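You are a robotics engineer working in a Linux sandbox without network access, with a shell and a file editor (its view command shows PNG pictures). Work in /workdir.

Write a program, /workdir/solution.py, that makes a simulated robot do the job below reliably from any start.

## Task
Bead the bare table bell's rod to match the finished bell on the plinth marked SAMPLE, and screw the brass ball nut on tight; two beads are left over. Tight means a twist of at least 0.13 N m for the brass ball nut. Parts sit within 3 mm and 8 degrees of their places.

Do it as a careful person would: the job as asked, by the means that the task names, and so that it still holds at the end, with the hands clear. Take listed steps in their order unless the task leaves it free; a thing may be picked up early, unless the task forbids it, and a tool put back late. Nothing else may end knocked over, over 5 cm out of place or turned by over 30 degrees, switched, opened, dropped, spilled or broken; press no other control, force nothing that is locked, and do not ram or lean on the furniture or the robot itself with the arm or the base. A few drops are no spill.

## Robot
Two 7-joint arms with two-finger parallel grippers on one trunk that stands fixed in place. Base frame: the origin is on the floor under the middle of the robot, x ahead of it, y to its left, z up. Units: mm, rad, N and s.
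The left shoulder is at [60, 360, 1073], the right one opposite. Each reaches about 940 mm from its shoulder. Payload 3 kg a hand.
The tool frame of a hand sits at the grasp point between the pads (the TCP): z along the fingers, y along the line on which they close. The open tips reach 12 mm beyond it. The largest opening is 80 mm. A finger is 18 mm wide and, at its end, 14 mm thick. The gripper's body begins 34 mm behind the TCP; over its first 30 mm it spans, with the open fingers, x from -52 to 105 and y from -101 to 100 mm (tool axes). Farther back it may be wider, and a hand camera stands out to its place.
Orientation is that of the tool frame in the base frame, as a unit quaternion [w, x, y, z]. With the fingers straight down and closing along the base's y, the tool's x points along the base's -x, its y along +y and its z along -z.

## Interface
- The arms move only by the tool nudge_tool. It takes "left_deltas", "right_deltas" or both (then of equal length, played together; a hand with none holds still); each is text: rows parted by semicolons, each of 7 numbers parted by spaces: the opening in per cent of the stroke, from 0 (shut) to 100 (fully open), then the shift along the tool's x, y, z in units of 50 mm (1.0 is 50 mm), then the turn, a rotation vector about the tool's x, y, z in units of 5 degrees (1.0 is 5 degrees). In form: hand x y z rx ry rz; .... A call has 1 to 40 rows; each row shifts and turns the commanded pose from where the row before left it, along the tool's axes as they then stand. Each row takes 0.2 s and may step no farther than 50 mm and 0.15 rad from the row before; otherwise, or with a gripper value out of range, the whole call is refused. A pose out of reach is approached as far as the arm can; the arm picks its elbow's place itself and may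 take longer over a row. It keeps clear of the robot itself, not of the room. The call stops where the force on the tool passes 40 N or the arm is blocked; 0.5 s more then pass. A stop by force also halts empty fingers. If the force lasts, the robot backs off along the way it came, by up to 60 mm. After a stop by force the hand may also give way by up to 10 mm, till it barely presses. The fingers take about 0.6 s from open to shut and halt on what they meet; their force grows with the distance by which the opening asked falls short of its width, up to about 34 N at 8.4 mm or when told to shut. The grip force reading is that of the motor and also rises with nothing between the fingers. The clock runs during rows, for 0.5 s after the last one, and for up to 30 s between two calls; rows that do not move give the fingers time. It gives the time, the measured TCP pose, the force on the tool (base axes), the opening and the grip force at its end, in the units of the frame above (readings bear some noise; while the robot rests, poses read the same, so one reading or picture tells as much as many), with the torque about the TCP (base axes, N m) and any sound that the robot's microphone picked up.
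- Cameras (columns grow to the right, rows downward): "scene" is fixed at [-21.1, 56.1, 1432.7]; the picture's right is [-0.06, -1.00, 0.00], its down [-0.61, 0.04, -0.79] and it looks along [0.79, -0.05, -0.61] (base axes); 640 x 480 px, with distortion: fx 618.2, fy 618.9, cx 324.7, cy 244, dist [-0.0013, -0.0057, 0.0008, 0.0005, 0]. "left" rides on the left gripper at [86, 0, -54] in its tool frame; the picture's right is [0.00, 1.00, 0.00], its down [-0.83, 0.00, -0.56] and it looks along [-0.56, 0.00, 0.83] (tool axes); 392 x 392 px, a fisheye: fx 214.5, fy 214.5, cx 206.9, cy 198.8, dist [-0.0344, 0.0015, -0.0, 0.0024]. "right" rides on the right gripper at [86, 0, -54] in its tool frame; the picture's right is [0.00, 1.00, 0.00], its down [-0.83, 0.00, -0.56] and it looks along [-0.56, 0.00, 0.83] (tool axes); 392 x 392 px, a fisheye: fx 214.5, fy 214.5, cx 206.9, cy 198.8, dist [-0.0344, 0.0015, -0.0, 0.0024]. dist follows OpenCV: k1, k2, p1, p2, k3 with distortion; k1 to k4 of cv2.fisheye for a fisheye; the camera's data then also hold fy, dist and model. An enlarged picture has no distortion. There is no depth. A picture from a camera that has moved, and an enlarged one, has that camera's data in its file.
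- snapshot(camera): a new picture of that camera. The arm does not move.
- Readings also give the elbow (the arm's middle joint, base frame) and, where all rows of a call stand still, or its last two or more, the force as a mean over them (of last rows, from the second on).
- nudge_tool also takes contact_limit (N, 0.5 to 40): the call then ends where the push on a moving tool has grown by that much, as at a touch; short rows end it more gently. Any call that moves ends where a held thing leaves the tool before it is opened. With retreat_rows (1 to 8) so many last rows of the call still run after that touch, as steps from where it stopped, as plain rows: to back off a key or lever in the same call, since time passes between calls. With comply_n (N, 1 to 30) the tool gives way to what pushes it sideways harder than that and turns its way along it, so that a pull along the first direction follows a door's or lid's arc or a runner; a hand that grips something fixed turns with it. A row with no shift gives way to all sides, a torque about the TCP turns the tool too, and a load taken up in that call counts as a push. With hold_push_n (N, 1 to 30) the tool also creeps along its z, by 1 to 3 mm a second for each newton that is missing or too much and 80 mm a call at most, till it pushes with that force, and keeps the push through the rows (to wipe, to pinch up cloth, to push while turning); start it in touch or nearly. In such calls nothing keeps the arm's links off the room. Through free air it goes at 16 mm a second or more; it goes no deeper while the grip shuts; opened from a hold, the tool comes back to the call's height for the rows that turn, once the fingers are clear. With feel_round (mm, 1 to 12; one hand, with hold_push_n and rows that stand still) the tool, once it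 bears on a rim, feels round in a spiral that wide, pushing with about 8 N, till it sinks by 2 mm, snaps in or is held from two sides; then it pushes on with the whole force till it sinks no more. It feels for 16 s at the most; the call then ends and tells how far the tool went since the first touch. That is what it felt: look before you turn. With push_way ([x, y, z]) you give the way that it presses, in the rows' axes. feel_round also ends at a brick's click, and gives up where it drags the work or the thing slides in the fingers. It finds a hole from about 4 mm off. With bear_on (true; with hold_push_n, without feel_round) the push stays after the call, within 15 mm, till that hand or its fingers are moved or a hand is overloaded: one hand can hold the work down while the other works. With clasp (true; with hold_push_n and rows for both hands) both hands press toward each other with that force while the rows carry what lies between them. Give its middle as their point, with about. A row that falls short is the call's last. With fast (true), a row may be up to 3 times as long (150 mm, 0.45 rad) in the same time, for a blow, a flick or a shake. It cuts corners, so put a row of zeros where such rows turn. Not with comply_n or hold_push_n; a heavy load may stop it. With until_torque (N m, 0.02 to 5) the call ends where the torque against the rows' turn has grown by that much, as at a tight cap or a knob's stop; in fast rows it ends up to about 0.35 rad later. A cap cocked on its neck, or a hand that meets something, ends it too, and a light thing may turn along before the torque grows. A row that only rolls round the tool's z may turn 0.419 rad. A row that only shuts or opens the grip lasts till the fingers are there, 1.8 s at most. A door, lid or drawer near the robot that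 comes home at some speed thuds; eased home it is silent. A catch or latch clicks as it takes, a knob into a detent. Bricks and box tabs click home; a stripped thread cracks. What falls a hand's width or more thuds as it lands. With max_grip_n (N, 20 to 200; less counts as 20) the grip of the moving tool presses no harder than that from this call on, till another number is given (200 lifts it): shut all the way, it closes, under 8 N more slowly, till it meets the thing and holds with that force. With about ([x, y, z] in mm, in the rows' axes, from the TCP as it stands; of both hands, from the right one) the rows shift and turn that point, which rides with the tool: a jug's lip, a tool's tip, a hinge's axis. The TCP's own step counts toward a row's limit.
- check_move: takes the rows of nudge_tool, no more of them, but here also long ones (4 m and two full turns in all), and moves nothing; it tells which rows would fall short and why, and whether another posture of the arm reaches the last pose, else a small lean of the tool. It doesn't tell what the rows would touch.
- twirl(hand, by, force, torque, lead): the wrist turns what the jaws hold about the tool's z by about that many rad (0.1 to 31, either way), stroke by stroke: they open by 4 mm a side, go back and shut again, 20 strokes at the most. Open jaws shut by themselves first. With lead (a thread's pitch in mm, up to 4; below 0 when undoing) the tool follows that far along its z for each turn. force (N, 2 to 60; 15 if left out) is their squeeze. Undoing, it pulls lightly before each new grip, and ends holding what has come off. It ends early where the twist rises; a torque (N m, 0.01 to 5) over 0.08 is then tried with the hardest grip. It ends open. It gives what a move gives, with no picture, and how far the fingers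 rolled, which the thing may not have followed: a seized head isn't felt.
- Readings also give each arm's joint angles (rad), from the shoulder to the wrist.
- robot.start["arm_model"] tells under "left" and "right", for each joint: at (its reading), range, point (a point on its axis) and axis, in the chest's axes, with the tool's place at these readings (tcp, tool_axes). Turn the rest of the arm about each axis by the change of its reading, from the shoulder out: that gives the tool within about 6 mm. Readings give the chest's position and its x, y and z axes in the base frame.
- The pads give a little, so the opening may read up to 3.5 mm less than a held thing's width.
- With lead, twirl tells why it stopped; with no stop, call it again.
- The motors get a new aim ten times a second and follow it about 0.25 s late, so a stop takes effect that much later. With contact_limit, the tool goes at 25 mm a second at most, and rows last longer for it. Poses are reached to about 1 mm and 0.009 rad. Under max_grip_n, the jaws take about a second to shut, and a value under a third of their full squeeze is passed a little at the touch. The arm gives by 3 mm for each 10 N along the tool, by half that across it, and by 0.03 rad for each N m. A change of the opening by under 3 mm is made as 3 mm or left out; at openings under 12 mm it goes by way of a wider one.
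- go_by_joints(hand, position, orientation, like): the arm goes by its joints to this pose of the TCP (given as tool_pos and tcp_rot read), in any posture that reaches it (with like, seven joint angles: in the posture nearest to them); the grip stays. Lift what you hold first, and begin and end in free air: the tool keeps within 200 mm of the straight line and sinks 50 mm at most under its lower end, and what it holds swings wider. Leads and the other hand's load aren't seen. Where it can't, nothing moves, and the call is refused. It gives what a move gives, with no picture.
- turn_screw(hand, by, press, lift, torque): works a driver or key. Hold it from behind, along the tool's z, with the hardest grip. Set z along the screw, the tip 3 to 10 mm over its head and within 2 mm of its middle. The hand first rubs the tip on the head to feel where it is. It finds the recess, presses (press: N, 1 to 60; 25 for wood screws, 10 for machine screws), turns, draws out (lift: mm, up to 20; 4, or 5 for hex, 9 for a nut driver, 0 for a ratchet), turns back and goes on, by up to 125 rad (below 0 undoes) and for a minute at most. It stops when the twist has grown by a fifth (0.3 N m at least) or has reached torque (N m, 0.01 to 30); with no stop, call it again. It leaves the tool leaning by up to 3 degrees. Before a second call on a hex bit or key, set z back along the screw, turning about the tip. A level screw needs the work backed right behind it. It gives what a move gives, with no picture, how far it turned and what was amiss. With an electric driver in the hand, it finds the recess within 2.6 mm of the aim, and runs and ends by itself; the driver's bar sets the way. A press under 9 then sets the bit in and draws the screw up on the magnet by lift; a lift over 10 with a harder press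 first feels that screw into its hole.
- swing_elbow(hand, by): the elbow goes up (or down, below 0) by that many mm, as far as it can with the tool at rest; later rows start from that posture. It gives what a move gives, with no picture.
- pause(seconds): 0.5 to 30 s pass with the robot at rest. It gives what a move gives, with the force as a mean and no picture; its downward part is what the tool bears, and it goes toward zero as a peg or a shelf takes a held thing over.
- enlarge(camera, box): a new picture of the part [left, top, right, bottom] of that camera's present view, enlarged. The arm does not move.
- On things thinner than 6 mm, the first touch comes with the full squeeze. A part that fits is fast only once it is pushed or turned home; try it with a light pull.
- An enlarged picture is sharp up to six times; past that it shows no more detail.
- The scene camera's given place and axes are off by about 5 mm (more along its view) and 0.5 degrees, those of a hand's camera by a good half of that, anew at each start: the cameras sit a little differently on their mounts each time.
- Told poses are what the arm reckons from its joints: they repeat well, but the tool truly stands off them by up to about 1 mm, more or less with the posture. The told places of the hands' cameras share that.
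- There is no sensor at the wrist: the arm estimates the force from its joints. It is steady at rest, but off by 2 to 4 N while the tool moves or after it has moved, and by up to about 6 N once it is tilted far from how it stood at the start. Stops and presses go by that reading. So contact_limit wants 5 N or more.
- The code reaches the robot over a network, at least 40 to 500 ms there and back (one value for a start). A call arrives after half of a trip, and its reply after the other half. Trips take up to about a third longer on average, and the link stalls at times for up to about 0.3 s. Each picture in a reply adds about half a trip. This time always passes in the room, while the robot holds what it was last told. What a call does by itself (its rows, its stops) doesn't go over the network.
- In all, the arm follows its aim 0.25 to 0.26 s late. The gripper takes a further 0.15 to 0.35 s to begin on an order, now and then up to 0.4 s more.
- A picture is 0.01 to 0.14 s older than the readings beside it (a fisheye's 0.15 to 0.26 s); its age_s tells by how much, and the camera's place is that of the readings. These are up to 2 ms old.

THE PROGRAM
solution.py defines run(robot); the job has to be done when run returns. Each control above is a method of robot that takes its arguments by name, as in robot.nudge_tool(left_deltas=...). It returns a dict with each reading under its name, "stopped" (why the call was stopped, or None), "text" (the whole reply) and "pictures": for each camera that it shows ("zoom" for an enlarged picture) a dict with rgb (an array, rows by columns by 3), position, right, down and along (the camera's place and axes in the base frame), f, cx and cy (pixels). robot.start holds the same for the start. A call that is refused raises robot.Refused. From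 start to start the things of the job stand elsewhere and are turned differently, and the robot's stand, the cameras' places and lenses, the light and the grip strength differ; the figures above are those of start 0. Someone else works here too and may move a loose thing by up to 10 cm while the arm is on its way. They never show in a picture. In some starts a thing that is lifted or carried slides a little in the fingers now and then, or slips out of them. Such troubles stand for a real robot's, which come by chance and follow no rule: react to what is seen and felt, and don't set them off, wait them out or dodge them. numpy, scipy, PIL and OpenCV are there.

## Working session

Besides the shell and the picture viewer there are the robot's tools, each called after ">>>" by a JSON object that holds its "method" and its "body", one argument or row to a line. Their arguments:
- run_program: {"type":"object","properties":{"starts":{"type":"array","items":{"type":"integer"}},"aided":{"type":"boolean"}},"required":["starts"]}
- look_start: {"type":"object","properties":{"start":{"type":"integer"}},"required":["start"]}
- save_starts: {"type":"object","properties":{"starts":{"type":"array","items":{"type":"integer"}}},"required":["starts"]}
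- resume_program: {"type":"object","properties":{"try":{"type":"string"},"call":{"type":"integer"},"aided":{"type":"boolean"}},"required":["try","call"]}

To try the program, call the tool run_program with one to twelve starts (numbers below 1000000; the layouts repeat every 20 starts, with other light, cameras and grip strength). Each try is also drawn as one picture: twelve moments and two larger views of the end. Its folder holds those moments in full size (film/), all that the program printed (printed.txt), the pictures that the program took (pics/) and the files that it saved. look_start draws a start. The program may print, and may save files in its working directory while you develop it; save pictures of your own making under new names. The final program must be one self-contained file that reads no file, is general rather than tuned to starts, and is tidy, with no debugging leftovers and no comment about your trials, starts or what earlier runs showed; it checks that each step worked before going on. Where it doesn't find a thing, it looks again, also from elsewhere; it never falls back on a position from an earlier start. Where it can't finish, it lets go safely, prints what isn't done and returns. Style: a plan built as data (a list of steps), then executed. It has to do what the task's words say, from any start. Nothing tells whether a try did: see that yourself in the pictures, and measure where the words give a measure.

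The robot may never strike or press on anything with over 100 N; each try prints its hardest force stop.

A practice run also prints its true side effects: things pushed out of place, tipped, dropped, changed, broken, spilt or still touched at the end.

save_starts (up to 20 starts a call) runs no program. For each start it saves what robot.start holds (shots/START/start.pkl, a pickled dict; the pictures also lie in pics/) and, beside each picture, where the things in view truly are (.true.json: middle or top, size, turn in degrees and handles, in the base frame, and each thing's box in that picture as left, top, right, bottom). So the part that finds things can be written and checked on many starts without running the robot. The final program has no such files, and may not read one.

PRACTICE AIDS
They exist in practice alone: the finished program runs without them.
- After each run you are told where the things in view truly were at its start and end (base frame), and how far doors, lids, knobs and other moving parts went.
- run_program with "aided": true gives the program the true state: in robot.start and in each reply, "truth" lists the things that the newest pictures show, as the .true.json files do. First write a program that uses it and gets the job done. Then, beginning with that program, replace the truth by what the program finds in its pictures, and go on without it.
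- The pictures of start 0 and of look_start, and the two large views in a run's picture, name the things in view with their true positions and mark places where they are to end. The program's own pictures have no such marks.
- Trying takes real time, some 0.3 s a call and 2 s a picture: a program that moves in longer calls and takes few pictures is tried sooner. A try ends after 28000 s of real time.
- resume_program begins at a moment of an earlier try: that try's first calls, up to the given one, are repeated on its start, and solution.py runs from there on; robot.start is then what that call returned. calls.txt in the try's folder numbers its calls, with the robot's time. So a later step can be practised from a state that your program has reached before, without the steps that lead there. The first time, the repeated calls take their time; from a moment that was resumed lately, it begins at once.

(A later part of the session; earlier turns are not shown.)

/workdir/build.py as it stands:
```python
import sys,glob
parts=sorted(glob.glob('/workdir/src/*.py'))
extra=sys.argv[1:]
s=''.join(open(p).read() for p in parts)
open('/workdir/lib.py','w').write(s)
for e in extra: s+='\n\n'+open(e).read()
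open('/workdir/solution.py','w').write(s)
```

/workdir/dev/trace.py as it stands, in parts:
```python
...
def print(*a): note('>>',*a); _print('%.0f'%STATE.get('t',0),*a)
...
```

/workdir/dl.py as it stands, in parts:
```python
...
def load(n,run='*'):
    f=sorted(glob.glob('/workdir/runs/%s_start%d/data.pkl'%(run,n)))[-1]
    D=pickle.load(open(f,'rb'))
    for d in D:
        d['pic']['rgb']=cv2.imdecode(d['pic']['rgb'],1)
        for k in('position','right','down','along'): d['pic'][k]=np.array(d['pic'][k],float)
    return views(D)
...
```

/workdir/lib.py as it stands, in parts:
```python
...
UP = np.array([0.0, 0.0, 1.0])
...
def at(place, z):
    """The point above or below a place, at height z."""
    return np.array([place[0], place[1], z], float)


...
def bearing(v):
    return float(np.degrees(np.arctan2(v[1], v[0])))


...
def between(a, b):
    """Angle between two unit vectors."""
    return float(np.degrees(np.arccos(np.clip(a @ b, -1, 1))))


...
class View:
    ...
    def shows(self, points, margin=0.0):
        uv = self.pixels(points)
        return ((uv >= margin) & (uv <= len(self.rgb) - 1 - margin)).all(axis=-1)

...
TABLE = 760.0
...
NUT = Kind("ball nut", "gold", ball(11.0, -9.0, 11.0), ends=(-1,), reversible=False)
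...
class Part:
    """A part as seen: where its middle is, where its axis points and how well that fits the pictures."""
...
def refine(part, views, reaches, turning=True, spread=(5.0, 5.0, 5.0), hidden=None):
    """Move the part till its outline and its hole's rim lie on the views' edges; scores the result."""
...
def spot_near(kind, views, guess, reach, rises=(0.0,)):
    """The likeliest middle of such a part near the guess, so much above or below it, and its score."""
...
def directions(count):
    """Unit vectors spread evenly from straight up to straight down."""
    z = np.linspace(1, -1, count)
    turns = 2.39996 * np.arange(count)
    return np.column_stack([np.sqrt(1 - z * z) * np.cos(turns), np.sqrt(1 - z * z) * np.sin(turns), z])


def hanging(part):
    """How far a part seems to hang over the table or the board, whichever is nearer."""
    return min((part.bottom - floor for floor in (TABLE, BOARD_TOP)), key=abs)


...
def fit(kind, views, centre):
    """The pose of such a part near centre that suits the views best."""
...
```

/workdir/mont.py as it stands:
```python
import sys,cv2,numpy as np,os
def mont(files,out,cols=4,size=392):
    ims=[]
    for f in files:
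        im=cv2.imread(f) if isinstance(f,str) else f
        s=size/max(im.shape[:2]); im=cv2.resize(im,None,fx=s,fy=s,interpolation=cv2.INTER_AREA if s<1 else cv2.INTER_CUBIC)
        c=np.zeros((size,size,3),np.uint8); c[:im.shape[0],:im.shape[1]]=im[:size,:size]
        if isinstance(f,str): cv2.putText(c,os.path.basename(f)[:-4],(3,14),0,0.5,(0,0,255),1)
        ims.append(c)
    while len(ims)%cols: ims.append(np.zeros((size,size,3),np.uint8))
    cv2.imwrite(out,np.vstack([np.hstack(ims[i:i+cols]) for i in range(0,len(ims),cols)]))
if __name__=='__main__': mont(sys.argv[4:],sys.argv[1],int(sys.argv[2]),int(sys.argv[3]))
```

```bash
cd /workdir && cat dev/trace.py dev/drop.py lg.sh; ls runs | tail -20; W=200 ./lg.sh 032 69 '' | head -150
```

```text
import pickle,time,sys,traceback
np.set_printoptions(precision=2,suppress=True,linewidth=200)
DATA=[]; LOG=[]; STATE={}
def note(*a):
    s=' '.join(str(x) for x in a); LOG.append('%6.1f #%d %s'%(STATE.get('t',0),len(DATA),s))
class Spy:
    def __init__(s,robot): s._r=robot
    def __getattr__(s,k):
        a=getattr(s._r,k)
        if not callable(a) or k in('Refused','check_move'): return a
        def f(**kw):
            z=a(**kw)
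            if k=='enlarge':
                p=dict(z['pictures']['zoom']); p['rgb']=cv2.imencode('.png',p['rgb'])[1]; h=kw['camera']
                fr=sys._getframe(1); names=[]
                while fr: names.append(fr.f_code.co_name); fr=fr.f_back
                tag=[n for n in names if n not in('enlarge','picture','<listcomp>','w','views_from')][0]
                DATA.append(dict(tag=tag,hand=h,pic=p,truth=z.get('truth'),mount=getattr(STATE['job'],h).mount.copy()))
            else:
                STATE['t']=z.get('t',0)
                if k=='twirl': note('twirl',z['stopped'],z['right_tool_pos'],z['right_width'],z['right_wrist_torque'],z['right_force'],[l for l in z['text'].split('\n') if 'roll' in l][:1])
                elif z.get('stopped'): note('STOP',k,z['stopped'],z.get('right_tool_pos'),z.get('left_tool_pos'),z.get('right_force'),z.get('left_force'))
                hp=[l for l in z['text'].split('\n') if 'hardest press' in l]
                if hp and hp!=STATE.get('hp'): STATE['hp']=hp; note('PRESS',hp)
                if k=='go_by_joints': note('joints',kw['hand'],STATE.get('q'+kw['hand']),'->',z[kw['hand']+'_joint angles'],z[kw['hand']+'_tool_pos'])
                for h in('left','right'): STATE['q'+h]=z.get(h+'_joint angles')
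                snd=[l for l in z['text'].split('\n') if 'sound' in l.lower() or 'heard' in l.lower()]
                if snd: note('SOUND',snd)
            return z
        return f
def fmt(x):
    if isinstance(x,Part): return '%s c%s a%s lean%.0f e%.2f h%.2f'%(x.kind.name,x.centre,x.axis,between(x.axis,np.sign(x.axis[2])*UP),getattr(x,'edge',-1),getattr(x,'hole',-1))
    if isinstance(x,Kind): return x.name
    if isinstance(x,Sighting): return '%s%s%.2f'%(x.kinds[0].colour,x.place.round(),x.score)
    if isinstance(x,Pose): return 'P(%s y%.0f t%.0f)'%(x.pos,x.yaw,x.tilt)
    if isinstance(x,(list,tuple)): return '['+', '.join(fmt(y) for y in x if not isinstance(y,View))+']'
    if isinstance(x,(float,np.floating)): return '%.2f'%x
    if isinstance(x,Hand): return x.side
    if isinstance(x,(Ground,View)): return ''
    return str(x)
def traced(fn,name,when=None):
    def w(*a,**k):
        caller=sys._getframe(1).f_code.co_name; t0=time.time()
        r=fn(*a,**k)
        if when is None or caller in when: note(name,'<'+caller,fmt(r) if name!='camera_mount' or r is None else np.r_[r[:3],np.degrees(r[3:])],'(%.1fs)'%(time.time()-t0) if time.time()-t0>1.5 else '')
        return r
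    return w
G=globals()
for n,when in dict(camera_shift=None,camera_mount=None,find_bells=None,sight_parts=None,read_beads=None,find_rod=None,in_fingers=None,first_in_reach=None,free_arc=None,
                   fit=('look_at',),refine=('pick','on_rod','find_rod'),bell_scores=('thread',),bell_peaks=('watch_bell',)).items(): G[n]=traced(G[n],n,when)
for n in ('offer',): setattr(Job,n,traced(getattr(Job,n),n))
_init=Job.__init__
def init(self,robot): _init(self,robot); STATE['job']=self
Job.__init__=init
_grip=Hand.grip
def grip(self,o):
    _grip(self,o)
    if o==0: note('shut',self.side,self.width,self.read('finger_force'),self.pos)
Hand.grip=grip
_print=print
def print(*a): note('>>',*a); _print('%.0f'%STATE.get('t',0),*a)
_carry=carry_out
def carry_out(job,step,errors): note('==',step.name); return _carry(job,step,errors)
_run=run
def run(robot):
    try: _run(Spy(robot))
    except Exception: note(traceback.format_exc()); _print(traceback.format_exc()[-600:])
    finally:
        pickle.dump(DATA,open('data.pkl','wb')); open('log.txt','w').write('\n'.join(LOG)+'\n')
# practice probe: let a fetched part fall from the lift, then see whether fetch gets it back
import random
def true_of(robot,job,kind):
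    names={'brass collar':COLLAR,'large red bead':RED,'white disc bead':WHITE,'teal faceted bead':TEAL,'small yellow bead':YELLOW,'brass ball nut':NUT}
    for d in DATA[::-1]:
        T=[(t['centre'],t['tilt']) for t in d['truth'] or [] if names.get(t['name']) is kind]
        if T: return T
def _run(robot):
    job, errors = Job(robot), (Trouble, robot.Refused)
    for step in PLAN[:3]: carry_out(job,step,errors)
    for kind in DROPS:
        for n in range(3):
            if not carry_out(job,Step('fetch '+kind.name,Job.fetch,(kind,),3),errors): job.clear_hands(); break
            h=job.right; print('GOT',kind.name,true_of(robot,job,kind))
            if n==2: job.put(h,h.taken); break
            h.go(at_height(h.pose,random.uniform(820,960))); h.held=None; h.grip(h.width+8); job.link.call('pause',seconds=4); h.rise()
            note('DROPPED',kind.name,h.pos)
DROPS=(NUT,COLLAR)
#!/bin/bash
# lg.sh run start [grep pattern]
f=$(ls -d /workdir/runs/$1*_start$2 | tail -1)
sed 's/the force on the tool changed by as much as was asked; the commanded pose now lies on the row.s line, as far along as the tool got/TOUCH/; s/  */ /g' $f/log.txt | grep -E "${3:-.}" | cut -c1-${W:-170}
028_start21
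028_start22
028_start23
028_start25
028_start31
028_start32
028_start33
028_start34
029_start22
030_start22
031_start41
031_start42
031_start43
031_start51
031_start52
031_start53
032_start60
032_start64
032_start67
032_start69
 0.0 #0 == place the left camera
 0.0 #2 camera_shift <place_camera [ 2.5 3.87 -0.6 ] 
 3.5 #2 == place the right camera
 3.5 #4 camera_shift <place_camera [ 0.99 -3.74 0.47] 
 8.7 #4 == look over the table
 30.8 #12 find_bells <read_overview [[590.52 -62.7 760. ], [ 574.88 -183.01 786. ]] 
 30.8 #12 sight_parts <read_overview [blue[522. 40. 776.]0.88, purple[575. 148. 776.]0.84, gold[522. 95. 771.]0.84, red[580. 245. 771.]0.83, gold[480. -50. 766.]0.82, teal[628. 115. 776.]0.82, white[6
 55.5 #15 camera_mount <aim_camera [ 0.79 -3.64 0.42 0.07 0.19 0.14] 
 55.5 #15 find_bells <read_overview [[590.09 -61.18 759.99], [ 568.49 -176.12 786. ]] 
 55.5 #15 sight_parts <read_overview [gold[478. -48. 771.]0.86, gold[520. 95. 776.]0.86, purple[575. 150. 776.]0.86, blue[522. 40. 776.]0.85, red[580. 245. 771.]0.83, teal[628. 115. 776.]0.82, white[6
 55.5 #15 == fetch ball nut
 68.0 #15 joints right [-0.675, 0.431, 1.445, 2.037, -0.487, 1.096, -2.429] -> [-0.464, -0.609, 0.0, 2.628, 0.0, 1.119, -0.463] [379.6, -520.1, 1080.6]
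 90.0 #21 bell_peaks <watch_bell [[[590.04 -61.09 759.99], 0.93]] 
 90.0 #21 fit <look_at brass collar c[478.46 -48.24 770.8 ] a[-0.04 -0.35 0.94] lean21 e0.64 h-0.12 
 90.0 #21 fit <look_at yellow bead c[479.88 -48.05 769.79] a[-0.48 -0.87 0.02] lean89 e0.37 h-0.04 
 90.0 #21 fit <look_at ball nut c[478.55 -47.38 768.8 ] a[0. 0. 1.] lean0 e0.87 h0.00 
 90.0 #21 first_in_reach <pick [13.89, right, P([478.55 -47.38 773.5 ] y-23 t0), 31.90] (1.6s)
 105.3 #22 refine <pick ball nut c[478.97 -47.58 769. ] a[ 0. -0. 1.] lean0 e0.97 h0.00 
 113.0 #23 refine <pick ball nut c[479.31 -47.56 769. ] a[ 0. -0. 1.] lean0 e0.90 h0.00 
 113.0 #23 refine <pick ball nut c[478.55 -47.37 769.54] a[ 0. -0. 1.] lean0 e0.90 h0.00 
 114.9 #23 shut right 20.8 25.4 [478.97 -47.16 773.33]
 116.5 #24 in_fingers <pick ball nut c[ 0.31 -0.01 3.8 ] a[-0. 0. -1.] lean0 e0.95 h0.00 
 119.5 #24 >> GOT ball nut [([478.0, -47.0, 770.0], 0)]
 129.6 #24 DROPPED ball nut [478.07 -48.15 975.23]
 129.6 #24 == fetch ball nut
 146.9 #30 bell_peaks <watch_bell [[[590.03 -61.56 759.99], 0.99]] 
 146.9 #30 fit <look_at brass collar c[521.06 96.48 776.07] a[ 0.37 -0.08 0.93] lean22 e0.21 h0.23 
 146.9 #30 fit <look_at yellow bead c[521.71 95.12 776.28] a[-0. 0.1 0.99] lean6 e0.88 h0.25 
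 146.9 #30 fit <look_at ball nut c[521.84 95.19 771.46] a[ 0.15 -0.01 -0.99] lean9 e0.27 h0.23 
 166.5 #36 bell_peaks <watch_bell [[[555.89 -40.16 760. ], 0.38]] 
 166.5 #36 fit <look_at brass collar c[474.73 88.9 766.63] a[-0. -0. 1.] lean0 e0.76 h0.24 
 166.5 #36 fit <look_at yellow bead c[476.39 87.88 770.4 ] a[-0.57 0.14 0.81] lean36 e0.29 h-0.01 
 166.5 #36 fit <look_at ball nut c[474.72 88.93 766.19] a[0. 0. 1.] lean0 e0.63 h0.00 
 185.3 #42 bell_peaks <watch_bell [[[562.63 -47.15 760. ], 0.44]] 
 185.3 #42 fit <look_at brass collar c[474.61 88.63 766.69] a[-0. -0. 1.] lean0 e0.73 h0.24 
 185.3 #42 fit <look_at yellow bead c[473.06 87.32 771.01] a[0.47 0.4 0.79] lean38 e0.33 h-0.02 
 185.3 #42 fit <look_at ball nut c[474.66 88.63 766.09] a[0. 0. 1.] lean0 e0.64 h0.00 
 213.4 #50 find_bells <read_overview [[590.2 -61.53 759.99], [ 573.34 -181.38 785.99]] 
 213.4 #50 sight_parts <read_overview [blue[522. 40. 776.]0.85, red[580. 245. 771.]0.84, white[640. 55. 776.]0.83, gold[522. 95. 776.]0.77, purple[575. 150. 776.]0.77, white[540. 212. 766.]0.75, gold[
 227.9 #50 joints right [-0.606, 0.508, 1.037, 1.707, -0.468, 1.194, -2.416] -> [-0.461, -0.604, -0.003, 2.627, -0.005, 1.119, -0.464] [380.3, -520.2, 1080.1]
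 250.0 #56 bell_peaks <watch_bell [[[589.99 -61.47 759.99], 0.99]] 
 250.0 #56 fit <look_at brass collar c[523.28 96.54 774.97] a[ 0.49 -0.12 -0.86] lean31 e0.29 h0.14 
 250.0 #56 fit <look_at yellow bead c[521.75 95.13 776.28] a[0.04 0.09 0.99] lean6 e0.89 h0.26 
 250.0 #56 fit <look_at ball nut c[521.83 95.12 771.38] a[ 0.12 -0.13 -0.98] lean10 e0.27 h0.22 
 269.7 #62 bell_peaks <watch_bell [[[590.1 -60.95 759.99], 0.95]] 
 269.7 #62 fit <look_at brass collar c[479.53 -47.2 770.52] a[0.29 0.09 0.95] lean18 e0.72 h-0.14 
 269.7 #62 fit <look_at yellow bead c[479.22 -47.77 773.69] a[ 0.77 -0.61 0.2 ] lean78 e0.35 h-0.07 
 269.7 #62 fit <look_at ball nut c[478.79 -47.4 768.56] a[-0. 0. 1.] lean0 e0.89 h0.00 
 269.7 #62 first_in_reach <pick [13.80, right, P([478.79 -47.4 773.5 ] y142 t0), 31.90] (2.0s)
 286.2 #63 refine <pick ball nut c[478.29 -47.05 769. ] a[ 0. -0. 1.] lean0 e0.85 h0.00 
 296.1 #64 refine <pick ball nut c[478.4 -46.94 769. ] a[ 0. -0. 1.] lean0 e0.91 h0.00 
 296.1 #64 refine <pick ball nut c[478.79 -47.4 769.36] a[ 0. -0. 1.] lean0 e0.80 h0.00 
 298.0 #64 shut right 20.6 25.3 [478.61 -47.34 772.95]
 299.6 #65 in_fingers <pick ball nut c[0.07 0.1 3.58] a[ 0.01 0. -1. ] lean1 e0.74 h0.00 
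 302.7 #65 >> GOT ball nut [([478.0, -48.0, 770.0], 0)]
 305.1 #65 SOUND ['heard: thud']
 311.0 #65 DROPPED ball nut [479.71 -47.85 974.75]
 311.0 #65 == fetch ball nut
 329.2 #71 bell_peaks <watch_bell [[[555.17 -39.88 760. ], 0.37]] 
 329.2 #71 fit <look_at brass collar c[474.73 88.85 766.66] a[-0. -0.01 1. ] lean1 e0.76 h0.24 
 329.2 #71 fit <look_at yellow bead c[476.39 87.83 771.31] a[-0.56 0.35 0.75] lean41 e0.31 h-0.01 
 329.2 #71 fit <look_at ball nut c[474.72 88.92 766.21] a[-0. -0. 1.] lean0 e0.64 h0.00 
 348.9 #77 bell_peaks <watch_bell [[[589.99 -61.15 759.99], 0.96], [[ 573.15 -179.49 760. ], 0.43]] 
 374.1 #85 find_bells <read_overview [[589.93 -61.22 759.99], [ 573.46 -180.56 786. ]] 
 374.1 #85 sight_parts <read_overview [gold[520. 95. 776.]0.87, blue[520. 40. 776.]0.86, purple[575. 150. 776.]0.85, red[580. 245. 771.]0.82, teal[628. 115. 776.]0.80, white[640. 55. 776.]0.79, gold[4
 400.4 #91 bell_peaks <watch_bell [[[590.05 -61.57 759.99], 0.99]] 
 400.4 #91 fit <look_at brass collar c[519.55 95.86 777.18] a[-0.61 -0.02 -0.79] lean38 e0.26 h0.20 
 400.4 #91 fit <look_at yellow bead c[521.76 95.09 775.92] a[0.04 0.08 1. ] lean5 e0.87 h0.26 
 400.4 #91 fit <look_at ball nut c[521.94 95.11 771.08] a[ 0.14 -0.11 -0.98] lean10 e0.28 h0.22 
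 408.1 #91 joints right [-0.168, 0.291, 0.967, 1.922, -0.276, 1.065, -2.566] -> [-0.466, -0.606, 0.0, 2.627, 0.002, 1.122, -0.466] [379.4, -519.8, 1079.8]
 430.0 #97 bell_peaks <watch_bell [[[590.21 -61.23 759.99], 0.96]] 
 430.0 #97 fit <look_at brass collar c[475.47 -9.64 769.01] a[ 0.06 0.34 -0.94] lean20 e0.65 h-0.14 
 430.0 #97 fit <look_at yellow bead c[476.19 -11.55 772.6 ] a[-0.04 0.75 0.66] lean49 e0.32 h0.17 
 430.0 #97 fit <look_at ball nut c[475.36 -10.35 770.98] a[ 0.07 -0.54 -0.84] lean33 e0.88 h0.26 
 430.0 #97 first_in_reach <pick [-5.52, right, P([475.45 -11.03 774.88] y97 t-10), 31.90] (1.9s)
 448.5 #98 refine <pick ball nut c[474.94 -9.54 770.98] a[ 0.07 -0.54 -0.84] lean33 e0.88 h0.00 
 458.4 #99 refine <pick ball nut c[475.02 -9.67 770.98] a[ 0.07 -0.54 -0.84] lean33 e0.93 h0.00 
 458.4 #99 refine <pick ball nut c[475.35 -10.35 771.26] a[ 0.07 -0.54 -0.84] lean33 e0.75 h0.00 
 460.2 #99 shut right 20.8 24.8 [475.94 -10.75 775.55]
 461.8 #100 in_fingers <pick ball nut c[-0. -0.13 4.43] a[ 0.67 -0. 0.74] lean42 e0.94 h0.00 
 483.3 #103 bell_peaks <watch_bell [[[590.36 -61.43 759.99], 0.99]] 
 483.3 #103 first_in_reach <stand_up P([522.92 146.09 784.35] y152 t45) 
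 523.6 #109 bell_peaks <watch_bell [[[589.74 -61.83 759.99], 0.60]] 
 523.6 #109 fit <look_at ball nut c[524.25 140.19 779.6 ] a[ 0.76 -0.5 -0.42] lean65 e0.81 h0.04 
 523.6 #109 first_in_reach <pick [2.88, right, P([525.55 139.33 784.76] y147 t-15), 31.90] (1.9s)
 543.5 #110 refine <pick ball nut c[523.98 140.55 778.96] a[ 0.76 -0.5 -0.42] lean65 e0.95 h0.00 
 553.3 #111 refine <pick ball nut c[523.39 140.74 778.97] a[ 0.76 -0.5 -0.42] lean65 e0.88 h0.00 
 553.3 #111 refine <pick ball nut c[524.25 140.19 779.33] a[ 0.76 -0.5 -0.42] lean65 e0.90 h0.00 
 555.0 #111 shut right 20.8 25.6 [524.9 138.84 784.15]
 556.6 #112 in_fingers <pick ball nut c[-0.12 0.07 5.05] a[ 0.99 -0.01 0.17] lean80 e0.97 h0.00 
 576.7 #115 bell_peaks <watch_bell [[[590.24 -61.4 759.99], 0.99]] 
 576.7 #115 first_in_reach <stand_up P([522.7 146.43 784.35] y152 t45) 
 617.2 #121 bell_peaks <watch_bell [[[589.68 -61.24 759.99], 0.90]] 
 635.3 #127 bell_peaks <watch_bell [[[555.67 -40.96 760. ], 0.38]] 
 635.3 #127 fit <look_at brass collar c[474.7 88.78 766.77] a[-0.01 -0. 1. ] lean1 e0.77 h0.25 
 635.3 #127 fit <look_at yellow bead c[476.32 87.74 771.16] a[-0.55 0.35 0.76] lean41 e0.29 h-0.02 
 635.3 #127 fit <look_at ball nut c[474.72 88.81 766.31] a[0. 0. 1.] lean0 e0.63 h0.00 
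 654.3 #133 bell_peaks <watch_bell [[[575.31 -51.17 760. ], 0.45]] 
 654.3 #133 fit <look_at brass collar c[474.52 88.94 766.55] a[-0. -0. 1.] lean0 e0.74 h0.24 
 654.3 #133 fit <look_at yellow bead c[473.16 87.69 769.4 ] a[0.33 0.22 0.92] lean23 e0.31 h0.03 
 654.3 #133 fit <look_at ball nut c[474.57 88.97 765.92] a[0. 0. 1.] lean0 e0.63 h0.00 
 679.7 #141 find_bells <read_overview [[590.1 -61.36 759.99], [ 573.12 -181.28 785.99]] 
 679.7 #141 sight_parts <read_overview [blue[522. 40. 776.]0.84, red[580. 245. 771.]0.83, white[640. 55. 776.]0.83, gold[522. 95. 776.]0.77, white[540. 212. 766.]0.76, purple[575. 150. 776.]0.73, gold
 706.4 #147 bell_peaks <watch_bell [[[590.2 -61.64 759.99], 0.98]] 
 706.4 #147 fit <look_at brass collar c[521.22 96.17 775.33] a[ 0.36 -0.08 0.93] lean22 e0.23 h0.22 
 706.4 #147 fit <look_at yellow bead c[521.89 95. 776.05] a[-0.09 0.05 0.99] lean6 e0.89 h0.27 
 706.4 #147 fit <look_at ball nut c[521.71 95.07 771.18] a[-0.17 -0.01 -0.98] lean10 e0.27 h0.22 
 726.3 #153 bell_peaks <watch_bell [[[589.55 -61.41 759.99], 0.86]] 
 726.3 #153 fit <look_at brass collar c[558.44 124.45 780.09] a[ 0.49 -0.45 0.74] lean42 e0.54 h0.00 
 726.3 #153 fit <look_at yellow bead c[557.24 126.7 780.78] a[ 0.79 -0.35 0.5 ] lean60 e0.41 h0.10 
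 726.3 #153 fit <look_at ball nut c[557.25 125.29 778.97] a[-0.61 0.26 -0.75] lean41 e0.78 h0.20 
 726.3 #153 first_in_reach <pick [-18.68, right, P([557.25 125.29 781.95] y74 t0), 32.00] (2.2s)
 746.1 #154 refine <pick ball nut c[557.37 125.68 778.95] a[-0.61 0.26 -0.75] lean41 e0.92 h0.17 
 755.9 #155 refine <pick ball nut c[557.38 126.19 778.96] a[-0.61 0.26 -0.75] lean41 e0.87 h0.14 
 755.9 #155 refine <pick ball nut c[557.24 125.29 779.53] a[-0.61 0.26 -0.75] lean41 e0.90 h0.11 
 758.0 #155 shut right 20.8 25.4 [557.7 125.73 783.38]
 759.6 #156 in_fingers <pick ball nut c[ 0.27 -0.03 3.79] a[-0.07 0.66 0.75] lean42 e0.93 h0.11 
 781.0 #159 bell_peaks <watch_bell [[[590.18 -61.27 759.99], 0.99]] 
 781.0 #159 first_in_reach <stand_up P([576.71 75.17 783.85] y205 t-20) 
 815.7 #165 bell_peaks <watch_bell [[[590.15 -61.54 759.99], 0.99]] 
 815.7 #165 fit <look_at ball nut c[579.36 69.47 779.11] a[-0.29 -0.47 -0.83] lean34 e0.80 h0.25 
 815.7 #165 first_in_reach <pick [-1.24, right, P([578.44 67.95 783.85] y59 t-20), 31.90] (1.8s)
 832.9 #166 refine <pick ball nut c[579.42 70.37 778.99] a[-0.29 -0.47 -0.83] lean34 e0.92 h0.00 
 837.7 #167 refine <pick ball nut c[579.79 70.88 779. ] a[-0.29 -0.47 -0.83] lean34 e0.86 h0.00 
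 837.7 #167 refine <pick ball nut c[579.35 69.48 779.37] a[-0.29 -0.47 -0.83] lean34 e0.71 h0.00 
 839.6 #167 shut right 20.8 25.0 [578.58 68.24 783.55]
 841.2 #168 in_fingers <pick ball nut c[ 0.13 -0.02 4.41] a[0.8 0. 0.59] lean54 e0.95 h0.00 
 862.3 #171 bell_peaks <watch_bell [[[590.21 -61.2 759.99], 0.99]] 
 862.3 #171 first_in_reach <stand_up P([522.9 146.22 784.35] y152 t45) 
 899.8 #177 bell_peaks <watch_bell [[[590.23 -61.86 759.99], 0.83]] 
 899.8 #177 fit <look_at ball nut c[524.69 143.2 779.31] a[ 0. -0. 1.] lean0 e0.81 h0.00 
 899.8 #177 first_in_reach <pick [13.89, right, P([524.69 143.2 781.5 ] y-13 t0), 31.90] (1.8s)
 915.0 #178 refine <pick ball nut c[527.47 142.54 777. ] a[ 0. -0. 1.] lean0 e0.53 h0.00 
 921.0 #179 refine <pick ball nut c[528.34 142.38 777.01] a[ 0. -0. 1.] lean0 e0.36 h0.00 
 921.0 #179 >> fetch ball nut: the ball nut is no longer where it was
 940.8 #185 bell_peaks <watch_bell [[[555.27 -38.05 760. ], 0.38]] 
 940.8 #185 fit <look_at brass collar c[474.63 88.92 766.63] a[-0. 0. 1.] lean0 e0.77 h0.24 
 940.8 #185 fit <look_at yellow bead c[476.32 87.81 770.63] a[-0.58 0.17 0.8 ] lean37 e0.30 h-0.00 
 940.8 #185 fit <look_at ball nut c[474.62 88.95 766.19] a[-0. -0. 1.] lean0 e0.64 h0.00 
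 967.9 #193 find_bells <read_overview [[590.05 -61.23 759.99], [ 568.43 -176.17 786. ]] 
 967.9 #193 sight_parts <read_overview [gold[520. 95. 776.]0.86, blue[522. 42. 776.]0.86, purple[575. 150. 776.]0.82, red[580. 245. 771.]0.81, white[640. 55. 776.]0.81, teal[628. 115. 776.]0.79, gold[
 995.0 #199 bell_peaks <watch_bell [[[589.89 -61.4 759.99], 0.99]] 
 995.0 #199 fit <look_at brass collar c[521.7 94.98 772.11] a[ 0. -0. 1.] lean0 e0.22 h0.16 
 995.0 #199 fit <look_at yellow bead c[521.71 95.03 775.65] a[0.06 0.08 0.99] lean6 e0.87 h0.25 
 995.0 #199 fit <look_at ball nut c[521.79 94.92 770.9 ] a[ 0.16 -0.04 -0.99] lean10 e0.27 h0.22 
1006.7 #201 joints right [0.087, 0.368, 0.782, 1.78, -0.293, 1.107, -2.564] -> [-0.461, -0.604, -0.002, 2.627, -0.002, 1.119, -0.461] [380.0, -520.1, 1080.1]
1020.0 #205 bell_peaks <watch_bell [[[590.01 -61.4 759.99], 0.94]] 
1020.0 #205 fit <look_at brass collar c[524.73 143.88 776.91] a[ 0. 0.34 -0.94] lean20 e0.63 h-0.13 
1020.0 #205 fit <look_at yellow bead c[524.7 143.52 783.5 ] a[0.14 0.99 0.07] lean86 e0.39 h-0.03 
1020.0 #205 fit <look_at ball nut c[524.74 143.25 778.98] a[ 0. -0. 1.] lean0 e0.80 h0.00 
```

```bash
cd /workdir && cat t_fit.py dl.py ed.py t_show.py
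```

```text
import pickle,sys,os
os.environ['OMP_NUM_THREADS']='1';os.environ['OPENBLAS_NUM_THREADS']='1'
from dl import *
import lib
from lib import *
from multiprocessing import Pool
cv2.setNumThreads(1)
np.set_printoptions(precision=2,suppress=True,linewidth=160)
S=pickle.load(open('looks.pkl','rb'))
def one(i):
    s=S[i]; k=KN[s['t']['name']]; g=np.array(s['t']['centre'],float)-(UP if k is NUT else 0); vs=s['views']; res={}
    for kind in [x for x in KINDS if x.colour==k.colour]:
        c,sc=spot_near(kind,vs,at(g+[2,-2,0],TABLE+kind.foot),18.0,np.arange(0,25,3.))
        if sc>.25: res[kind.name]=fit(kind,vs,c)
    p=res.get(k.name)
    if p is None: return (k.name,s['run'],None)
    other=max([credit(q) for n,q in res.items() if n!=k.name],default=0)
    tilt=s['t']['tilt']; tilt=min(tilt,180-tilt) if k.reversible else tilt
    flip=0
    if k is COLLAR and tilt<5:
        a,b=(refine(Part(k,g,ax),vs,(2,1.5,1,.8,.8),False) for ax in(UP,-UP)); flip=a.score-b.score
    return (k.name,s['run']+s['hand'][0],p.centre-g,between(p.axis,UP)-tilt,tilt,p.edge,p.hole,credit(p)-other,flip)
if __name__=='__main__':
    R=Pool().map(one,range(len(S)))
    for k in KINDS:
        r=[x for x in R if x[0]==k.name and x[2] is not None]
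        if not r: continue
        e=np.array([x[2] for x in r]); print('%-12s n%d dz %.1f sd %.1f max %.1f xy max %.1f | lean err max %.0f | edge min %.2f hole min %.2f margin min %.2f'%(k.name,len(r),e[:,2].mean(),e[:,2].std(),abs(e[:,2]).max(),np.hypot(e[:,0],e[:,1]).max(),max(abs(x[3]) for x in r),min(x[5] for x in r),min(x[6] for x in r),min(x[7] for x in r)))
    print('flip',np.array([x[8] for x in R if x[2] is not None and x[8]]))
    for x in R:
        if x[2] is None or abs(x[3])>7 or abs(x[2][2])>3 or x[7]<.1: print('  ',x[:3],np.array(x[3:]))
import pickle,cv2,numpy as np,glob
def load(n,run='*'):
    f=sorted(glob.glob('/workdir/runs/%s_start%d/data.pkl'%(run,n)))[-1]
    D=pickle.load(open(f,'rb'))
    for d in D:
        d['pic']['rgb']=cv2.imdecode(d['pic']['rgb'],1)
        for k in('position','right','down','along'): d['pic'][k]=np.array(d['pic'][k],float)
    return views(D)
import lib
class FH:
    def __init__(s): s.mount=np.zeros(6); s.casts=[]
def views(D):
    H={'left':FH(),'right':FH()}
    for d in D:
        if 'mount' in d: H[d['hand']].mount=d['mount']
        if d['tag']!='full': d['v']=lib.View(d['pic'],H[d['hand']])
    return D
def V(d): return d['v']
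KN={'brass collar':lib.COLLAR,'large red bead':lib.RED,'white disc bead':lib.WHITE,'teal faceted bead':lib.TEAL,'purple faceted bead':lib.PURPLE,'small yellow bead':lib.YELLOW,'small blue bead':lib.BLUE,'brass ball nut':lib.NUT}
def draw(v,parts,text='',crop=None,size=300):
    im=cv2.resize(v.rgb[...,::-1],None,fx=3,fy=3,interpolation=cv2.INTER_CUBIC)
    for p in parts:
        L=[p.outline(v)]
        e=p.open_end(v)
        if e: L.append(e[0])
        for l in L:
            for u in v.pixels(l): cv2.circle(im,(int(u[0]*3+1),int(u[1]*3+1)),1,(255,0,255),-1)
    if crop:
        u=v.pixels(parts[0].centre)*3; r=int(3*crop*v.f/np.linalg.norm(parts[0].centre-v.place))
        im=cv2.getRectSubPix(im,(2*r,2*r),(float(u[0]),float(u[1])))
    im=cv2.resize(im,(size,size),interpolation=cv2.INTER_AREA)
    for i,t in enumerate(text.split('\n')): cv2.putText(im,t,(2,12+13*i),0,0.42,(0,0,0),3); cv2.putText(im,t,(2,12+13*i),0,0.42,(255,255,255),1)
    return im
def sub(path,a,b):
    s=open(path).read(); assert s.count(a)==1,(path,a,s.count(a)); open(path,'w').write(s.replace(a,b))
def cut(path,a,b,new):
    s=open(path).read(); i=s.index(a); j=s.index(b,i); open(path,'w').write(s[:i]+new+s[j:])
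A,B,P,D,E,J=('src/%s.py'%n for n in('a_core','b_view','c_parts','d_scene','e_poses','f_job')); T='dev/trace.py'
"""t_show.py run start idx... : montage of pictures with truth"""
import sys
from dl import *
from mont import mont
D=load(int(sys.argv[2]),sys.argv[1]); ims=[]
for i in sys.argv[3:]:
    im=D[int(i)]['v'].rgb[...,::-1].copy(); cv2.putText(im,i+' '+D[int(i)]['tag'],(3,14),0,0.5,(0,0,255),1); ims.append(im)
mont(ims,'v/m.png',4,392)
```

```bash
cd /workdir && for s in 60 64 67; do echo == $s; W=150 ./lg.sh 032 $s 'look_at ball nut.*e0\.[7-9]|GOT|DROPPED|>>|stand_up P|in_fingers.*nut' | grep -v collar | head -42; done
```

```text
== 60
 63.1 #21 fit <look_at ball nut c[532.64 -98.6 768.31] a[-0. 0. 1.] lean0 e0.91 h0.00 
 84.5 #24 in_fingers <pick ball nut c[ 0.39 -0.04 4.06] a[-0. 0. -1.] lean0 e0.96 h0.00 
 86.9 #24 >> GOT ball nut [([533.0, -99.0, 770.0], 0)]
 94.4 #24 DROPPED ball nut [532.12 -98.6 974.31]
 177.9 #56 fit <look_at ball nut c[531.67 -98.42 768.32] a[-0. 0. 1.] lean0 e0.91 h0.00 
 198.9 #59 in_fingers <pick ball nut c[-0.33 -0.05 4.18] a[-0. 0. -1.] lean0 e0.91 h0.00 
 201.4 #59 >> GOT ball nut [([532.0, -99.0, 770.0], 1)]
 209.7 #59 DROPPED ball nut [531.99 -97.97 974.22]
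 294.6 #91 fit <look_at ball nut c[ 587.13 -217.02 768.47] a[0. 0. 1.] lean0 e0.87 h0.00 
 294.6 #91 >> fetch ball nut: there is no way to take the ball nut
 327.9 #103 fit <look_at ball nut c[ 587.33 -216.84 768.01] a[-0. 0. 1.] lean0 e0.88 h0.00 
 327.9 #103 >> fetch ball nut: there is no way to take the ball nut
 384.4 #123 fit <look_at ball nut c[ 587.29 -216.97 768.23] a[-0. 0. 1.] lean0 e0.87 h0.00 
 384.4 #123 >> fetch ball nut: there is no way to take the ball nut
 527.1 #158 fit <look_at ball nut c[ 587.19 -216.89 768.16] a[0. 0. 1.] lean0 e0.88 h0.00 
 644.4 #187 fit <look_at ball nut c[ 587.26 -216.83 768.07] a[0. 0. 1.] lean0 e0.87 h0.00 
== 64
 140.2 #33 fit <look_at ball nut c[ 504.52 -245.31 768.13] a[0. 0. 1.] lean0 e0.86 h0.00 
 170.4 #36 in_fingers <pick ball nut c[-0.08 -0.19 4.2 ] a[ 0. 0. -1.] lean0 e0.86 h0.00 
 173.4 #36 >> GOT ball nut [([504.0, -247.0, 770.0], 1)]
 182.1 #36 DROPPED ball nut [ 504.58 -245.97 974.86]
 294.1 #68 fit <look_at ball nut c[ 492. -276.51 770.38] a[ 0.02 -0.01 -1. ] lean1 e0.84 h0.22 
 328.8 #71 in_fingers <pick ball nut c[ 0.21 -0.18 4.54] a[ 0.28 -0. 0.96] lean16 e0.92 h0.11 
 350.4 #74 first_in_reach <stand_up P([521.83 48.09 784.35] y146 t45) 
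 390.6 #80 fit <look_at ball nut c[536.5 38.25 778.91] a[-0.13 0.03 -0.99] lean7 e0.85 h0.25 
 419.5 #83 in_fingers <pick ball nut c[-0.2 -0.24 5.46] a[ 0.46 -0. 0.89] lean27 e0.88 h0.00 
 438.6 #86 first_in_reach <stand_up P([521.14 46.36 784.35] y176 t45) 
 474.3 #92 fit <look_at ball nut c[539.45 45.99 778.96] a[ 0.05 0.12 -0.99] lean8 e0.86 h0.23 
 506.2 #95 in_fingers <pick ball nut c[-4.58 -0.41 2.74] a[-0.22 0. 0.98] lean12 e0.86 h0.19 
 527.4 #98 first_in_reach <stand_up P([580.14 -43.15 783.85] y197 t-20) 
 562.4 #104 fit <look_at ball nut c[575.68 -42.02 778.6 ] a[-0.45 -0.31 -0.84] lean33 e0.86 h0.27 
 592.8 #107 in_fingers <pick ball nut c[ 0.36 -0.23 4.58] a[ 0.8 -0.01 0.6 ] lean53 e0.90 h0.00 
 613.0 #110 first_in_reach <stand_up P([521.5 45.76 784.35] y176 t45) 
 649.2 #116 fit <look_at ball nut c[525.36 59.12 778.9 ] a[0.97 0.1 0.21] lean78 e0.87 h0.00 
 685.1 #119 in_fingers <pick ball nut c[ 1.01 -0.19 5.34] a[ 0.85 0.01 -0.53] lean58 e0.94 h0.00 
 703.9 #122 first_in_reach <stand_up P([521.2 38.14 784.35] y145 t45) 
 744.0 #128 fit <look_at ball nut c[524.45 36.62 776.87] a[ 0. -0. 1.] lean0 e0.88 h0.00 
 772.0 #131 in_fingers <pick ball nut c[-0.77 -0.19 3.36] a[ 0. -0. -1.] lean0 e0.94 h0.00 
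 774.8 #131 >> GOT ball nut [([525.0, 36.0, 778.0], 0)]
 785.3 #131 DROPPED ball nut [524.15 37.72 975.6 ]
 938.0 #175 fit <look_at ball nut c[525.4 38.06 776.86] a[ 0. -0. 1.] lean0 e0.86 h0.00 
 967.6 #178 in_fingers <pick ball nut c[ 0.93 -0.23 3.99] a[-0. 0.01 -1. ] lean1 e0.98 h0.00 
 970.5 #178 >> GOT ball nut [([526.0, 38.0, 778.0], 1)]
1114.1 #207 fit <look_at ball nut c[524.27 37.95 776.42] a[ 0. -0. 1.] lean0 e0.85 h0.00 
1250.8 #236 fit <look_at ball nut c[524.22 38.17 776.61] a[ 0. -0. 1.] lean0 e0.87 h0.00 
1376.1 #269 fit <look_at ball nut c[524.36 38.07 776.82] a[ 0. -0. 1.] lean0 e0.86 h0.00 
== 67
 91.7 #24 fit <look_at ball nut c[616.68 183.48 768.76] a[-0. -0. 1.] lean0 e0.91 h0.00 
 119.4 #27 in_fingers <pick ball nut c[-0.02 0.13 3.39] a[-0. 0. -1.] lean0 e0.96 h0.00 
 136.2 #30 first_in_reach <stand_up P([484.07 56.11 781.53] y-201 t-0) 
 186.0 #36 fit <look_at ball nut c[483.85 55.7 776.17] a[ 0. -0. 1.] lean0 e0.84 h0.00 
 208.9 #39 in_fingers <pick ball nut c[-0.02 -0. 4.84] a[-0.01 -0. -1. ] lean0 e0.93 h0.00 
 211.3 #39 >> GOT ball nut [([484.0, 57.0, 778.0], 0)]
 220.1 #39 DROPPED ball nut [483.9 56.16 976.03]
 335.3 #77 fit <look_at ball nut c[512.67 47.04 778.22] a[ 0.33 -0.09 -0.94] lean20 e0.83 h0.10 
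 363.1 #80 in_fingers <pick ball nut c[ 0.43 -0.14 5.46] a[0.64 0. 0.76] lean40 e0.96 h0.00 
 379.8 #83 first_in_reach <stand_up P([471.03 77.12 784.35] y151 t45) 
 415.6 #89 fit <look_at ball nut c[472.97 76.12 778.81] a[ 0. -0. 1.] lean0 e0.82 h0.00 
 439.5 #92 in_fingers <pick ball nut c[-0.04 0.1 2.23] a[ 0. -0. -1.] lean0 e0.99 h0.00 
 441.9 #92 >> GOT ball nut [([474.0, 76.0, 779.0], 85)]
 451.1 #92 DROPPED ball nut [471.95 76.1 975.33]
 541.3 #124 fit <look_at ball nut c[471.53 76.2 778.99] a[ 0. -0. 1.] lean0 e0.81 h0.00 
 566.9 #127 in_fingers <pick ball nut c[0.37 0.08 2.1 ] a[ 0.01 -0. -1. ] lean1 e0.99 h0.00 
 569.3 #127 >> GOT ball nut [([473.0, 76.0, 779.0], 81)]
 742.2 #165 fit <look_at ball nut c[480.34 102.49 779.23] a[ 0. -0. 1.] lean0 e0.78 h0.00 
```

```bash
cd /workdir && cat > t_nut.py <<'EOF'
import sys,os
os.environ['OMP_NUM_THREADS']='1';os.environ['OPENBLAS_NUM_THREADS']='1'
from dl import *
from lib import *
from multiprocessing import Pool
cv2.setNumThreads(1)
np.set_printoptions(precision=2,suppress=True,linewidth=160)
def one(a):
    run,st=a; D=load(st,run); out=[]
    idx=[i for i,d in enumerate(D) if d['tag']=='look_at']
    for j in range(0,len(idx)-5,6):
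        g=[D[i] for i in idx[j:j+6]]; vs=[d['v'] for d in g[::2]]
        T=[t for t in g[0]['truth'] or [] if t['name']=='brass ball nut']
        if not T: continue
        c=np.array(T[0]['centre'],float)
        if not all(v.shows(c,90) for v in vs): continue
        c2,sc=spot_near(NUT,vs,at(c,TABLE+9),18.,np.arange(0,25,3.))
        axes=directions(80)
        seeds=sorted((refine(Part(NUT,c2,ax),vs,(2.,1.2)) for ax in axes),key=lambda p:p.score)[-6:]
        st_=refine(Part(NUT,c2),vs,(2,1.5,1,.8,.8),False)
        R=sorted((refine(s,vs,(1.5,1,.8,.8)) for s in seeds),key=lambda p:-p.score)
        f=fit(NUT,vs,c2)
        out.append('%d #%d true %d | fit %.0f | standing %.2f hang %.1f | '%(st,idx[j],T[0]['tilt'],between(f.axis,UP),st_.score,hanging(st_))+' '.join('%.0f/%.0f:%.2f(%.1f)'%(between(p.axis,UP),bearing(p.axis),p.score,hanging(p)) for p in R[:4]))
    return out
if __name__=='__main__':
    for o in Pool().map(one,[(sys.argv[1],int(s)) for s in sys.argv[2:]]): print('\n'.join(o))
EOF
python3 build.py dev/trace.py; python3 t_nut.py 032 64 67 69
```

```text
64 #27 true 0 | fit 0 | standing 0.87 hang -0.9 | 48/-156:0.88(-2.9) 27/-27:0.87(-2.7) 42/-63:0.87(-2.8) 54/-89:0.87(-2.8)
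64 #62 true 180 | fit 179 | standing 0.85 hang 1.5 | 179/-43:1.06(-0.6) 179/-42:1.06(-0.6) 161/161:0.90(-0.4) 4/22:0.86(1.1)
64 #74 true 173 | fit 173 | standing 0.86 hang 2.0 | 173/168:1.10(-0.1) 173/172:1.10(-0.0) 173/169:1.10(-0.1) 11/136:0.87(1.0)
64 #86 true 173 | fit 172 | standing 0.88 hang 2.0 | 172/66:1.09(-0.0) 166/-93:0.90(-0.0) 14/151:0.88(0.8) 51/-41:0.88(0.0)
64 #98 true 147 | fit 147 | standing 0.85 hang 1.6 | 147/-146:1.13(-0.4) 159/-138:1.05(-0.4) 41/-8:0.86(-0.4) 53/179:0.86(-0.4)
64 #110 true 81 | fit 78 | standing 0.79 hang 1.9 | 78/6:0.87(-0.0) 78/6:0.87(-0.0) 78/6:0.86(-0.0) 73/5:0.84(-0.1)
64 #122 true 0 | fit 0 | standing 0.87 hang -0.1 | 33/104:0.88(-2.1) 54/-14:0.88(-2.1) 24/-166:0.88(-1.9) 24/51:0.87(-1.9)
64 #169 true 0 | fit 0 | standing 0.86 hang -0.1 | 54/-40:0.87(-2.1) 2/-52:0.87(-0.4) 40/22:0.86(-2.1) 47/127:0.86(-2.1)
64 #201 true 0 | fit 0 | standing 0.85 hang -0.6 | 55/-40:0.85(-2.6) 8/126:0.85(-1.3) 51/38:0.85(-2.5) 56/-17:0.84(-2.6)
64 #230 true 0 | fit 0 | standing 0.87 hang -0.4 | 54/-40:0.88(-2.4) 9/155:0.88(-1.3) 4/-64:0.88(-0.8) 54/-17:0.88(-2.4)
64 #263 true 0 | fit 0 | standing 0.86 hang -0.2 | 55/-16:0.87(-2.2) 37/158:0.86(-2.2) 5/-47:0.86(-0.7) 42/122:0.86(-2.1)
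67 #18 true 0 | fit 0 | standing 0.91 hang -0.2 | 53/-46:0.93(-2.2) 48/-98:0.93(-2.2) 57/88:0.92(-2.2) 62/102:0.92(-2.2)
67 #30 true 0 | fit 0 | standing 0.84 hang -0.8 | 33/103:0.85(-2.8) 5/-47:0.85(-1.4) 22/-151:0.85(-2.5) 48/-150:0.84(-2.8)
67 #71 true 160 | fit 160 | standing 0.83 hang 1.2 | 160/-15:0.93(-0.7) 162/-22:0.93(-0.7) 4/-128:0.84(0.8) 23/-62:0.83(-0.5)
67 #83 true 85 | fit 0 | standing 0.81 hang 1.8 | 83/-31:0.87(-0.1) 83/-30:0.85(-0.1) 65/-31:0.85(-0.1) 65/-30:0.84(-0.1)
67 #118 true 81 | fit 0 | standing 0.81 hang 2.0 | 66/-29:0.86(0.0) 79/-33:0.86(0.0) 79/-35:0.85(0.1) 69/-37:0.84(-0.0)
67 #159 true 81 | fit 79 | standing 0.78 hang 2.2 | 79/-7:0.84(0.3) 69/0:0.82(0.2) 58/-149:0.82(0.2) 70/-12:0.82(0.2)
69 #15 true 0 | fit 0 | standing 0.87 hang -0.2 | 4/60:0.88(-0.6) 14/121:0.88(-1.5) 53/-178:0.88(-2.2) 27/-169:0.88(-2.1)
69 #56 true 0 | fit 0 | standing 0.89 hang -0.4 | 53/-179:0.90(-2.4) 43/71:0.90(-2.4) 55/42:0.90(-2.4) 16/-99:0.90(-1.9)
69 #91 true 147 | fit 147 | standing 0.87 hang 2.0 | 147/-83:1.13(0.0) 157/-81:1.02(-0.0) 47/74:0.88(0.0) 40/-59:0.88(0.0)
69 #103 true 94 | fit 115 | standing 0.78 hang 2.5 | 115/-33:0.87(0.6) 102/-19:0.83(0.8) 92/-27:0.81(0.6) 92/-27:0.81(0.6)
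69 #147 true 134 | fit 138 | standing 0.78 hang 2.0 | 138/157:0.98(0.0) 132/150:0.92(0.0) 131/150:0.92(-0.0) 61/-124:0.80(-0.0)
69 #159 true 147 | fit 157 | standing 0.82 hang 2.1 | 157/-120:1.01(0.1) 154/-99:1.00(0.1) 46/70:0.83(0.1) 36/157:0.82(0.1)
69 #171 true 81 | fit 0 | standing 0.81 hang 2.3 | 78/-33:0.85(0.4) 66/-29:0.85(0.3) 78/-30:0.84(0.4) 67/-31:0.83(0.3)
69 #199 true 81 | fit 1 | standing 0.80 hang 2.0 | 66/-30:0.84(0.0) 79/-34:0.84(0.1) 79/-34:0.84(0.1) 66/-34:0.84(0.0)
69 #259 true 81 | fit 0 | standing 0.79 hang 1.5 | 79/-35:0.83(-0.4) 79/-35:0.83(-0.5) 79/-28:0.83(-0.5) 67/-33:0.83(-0.5)
```

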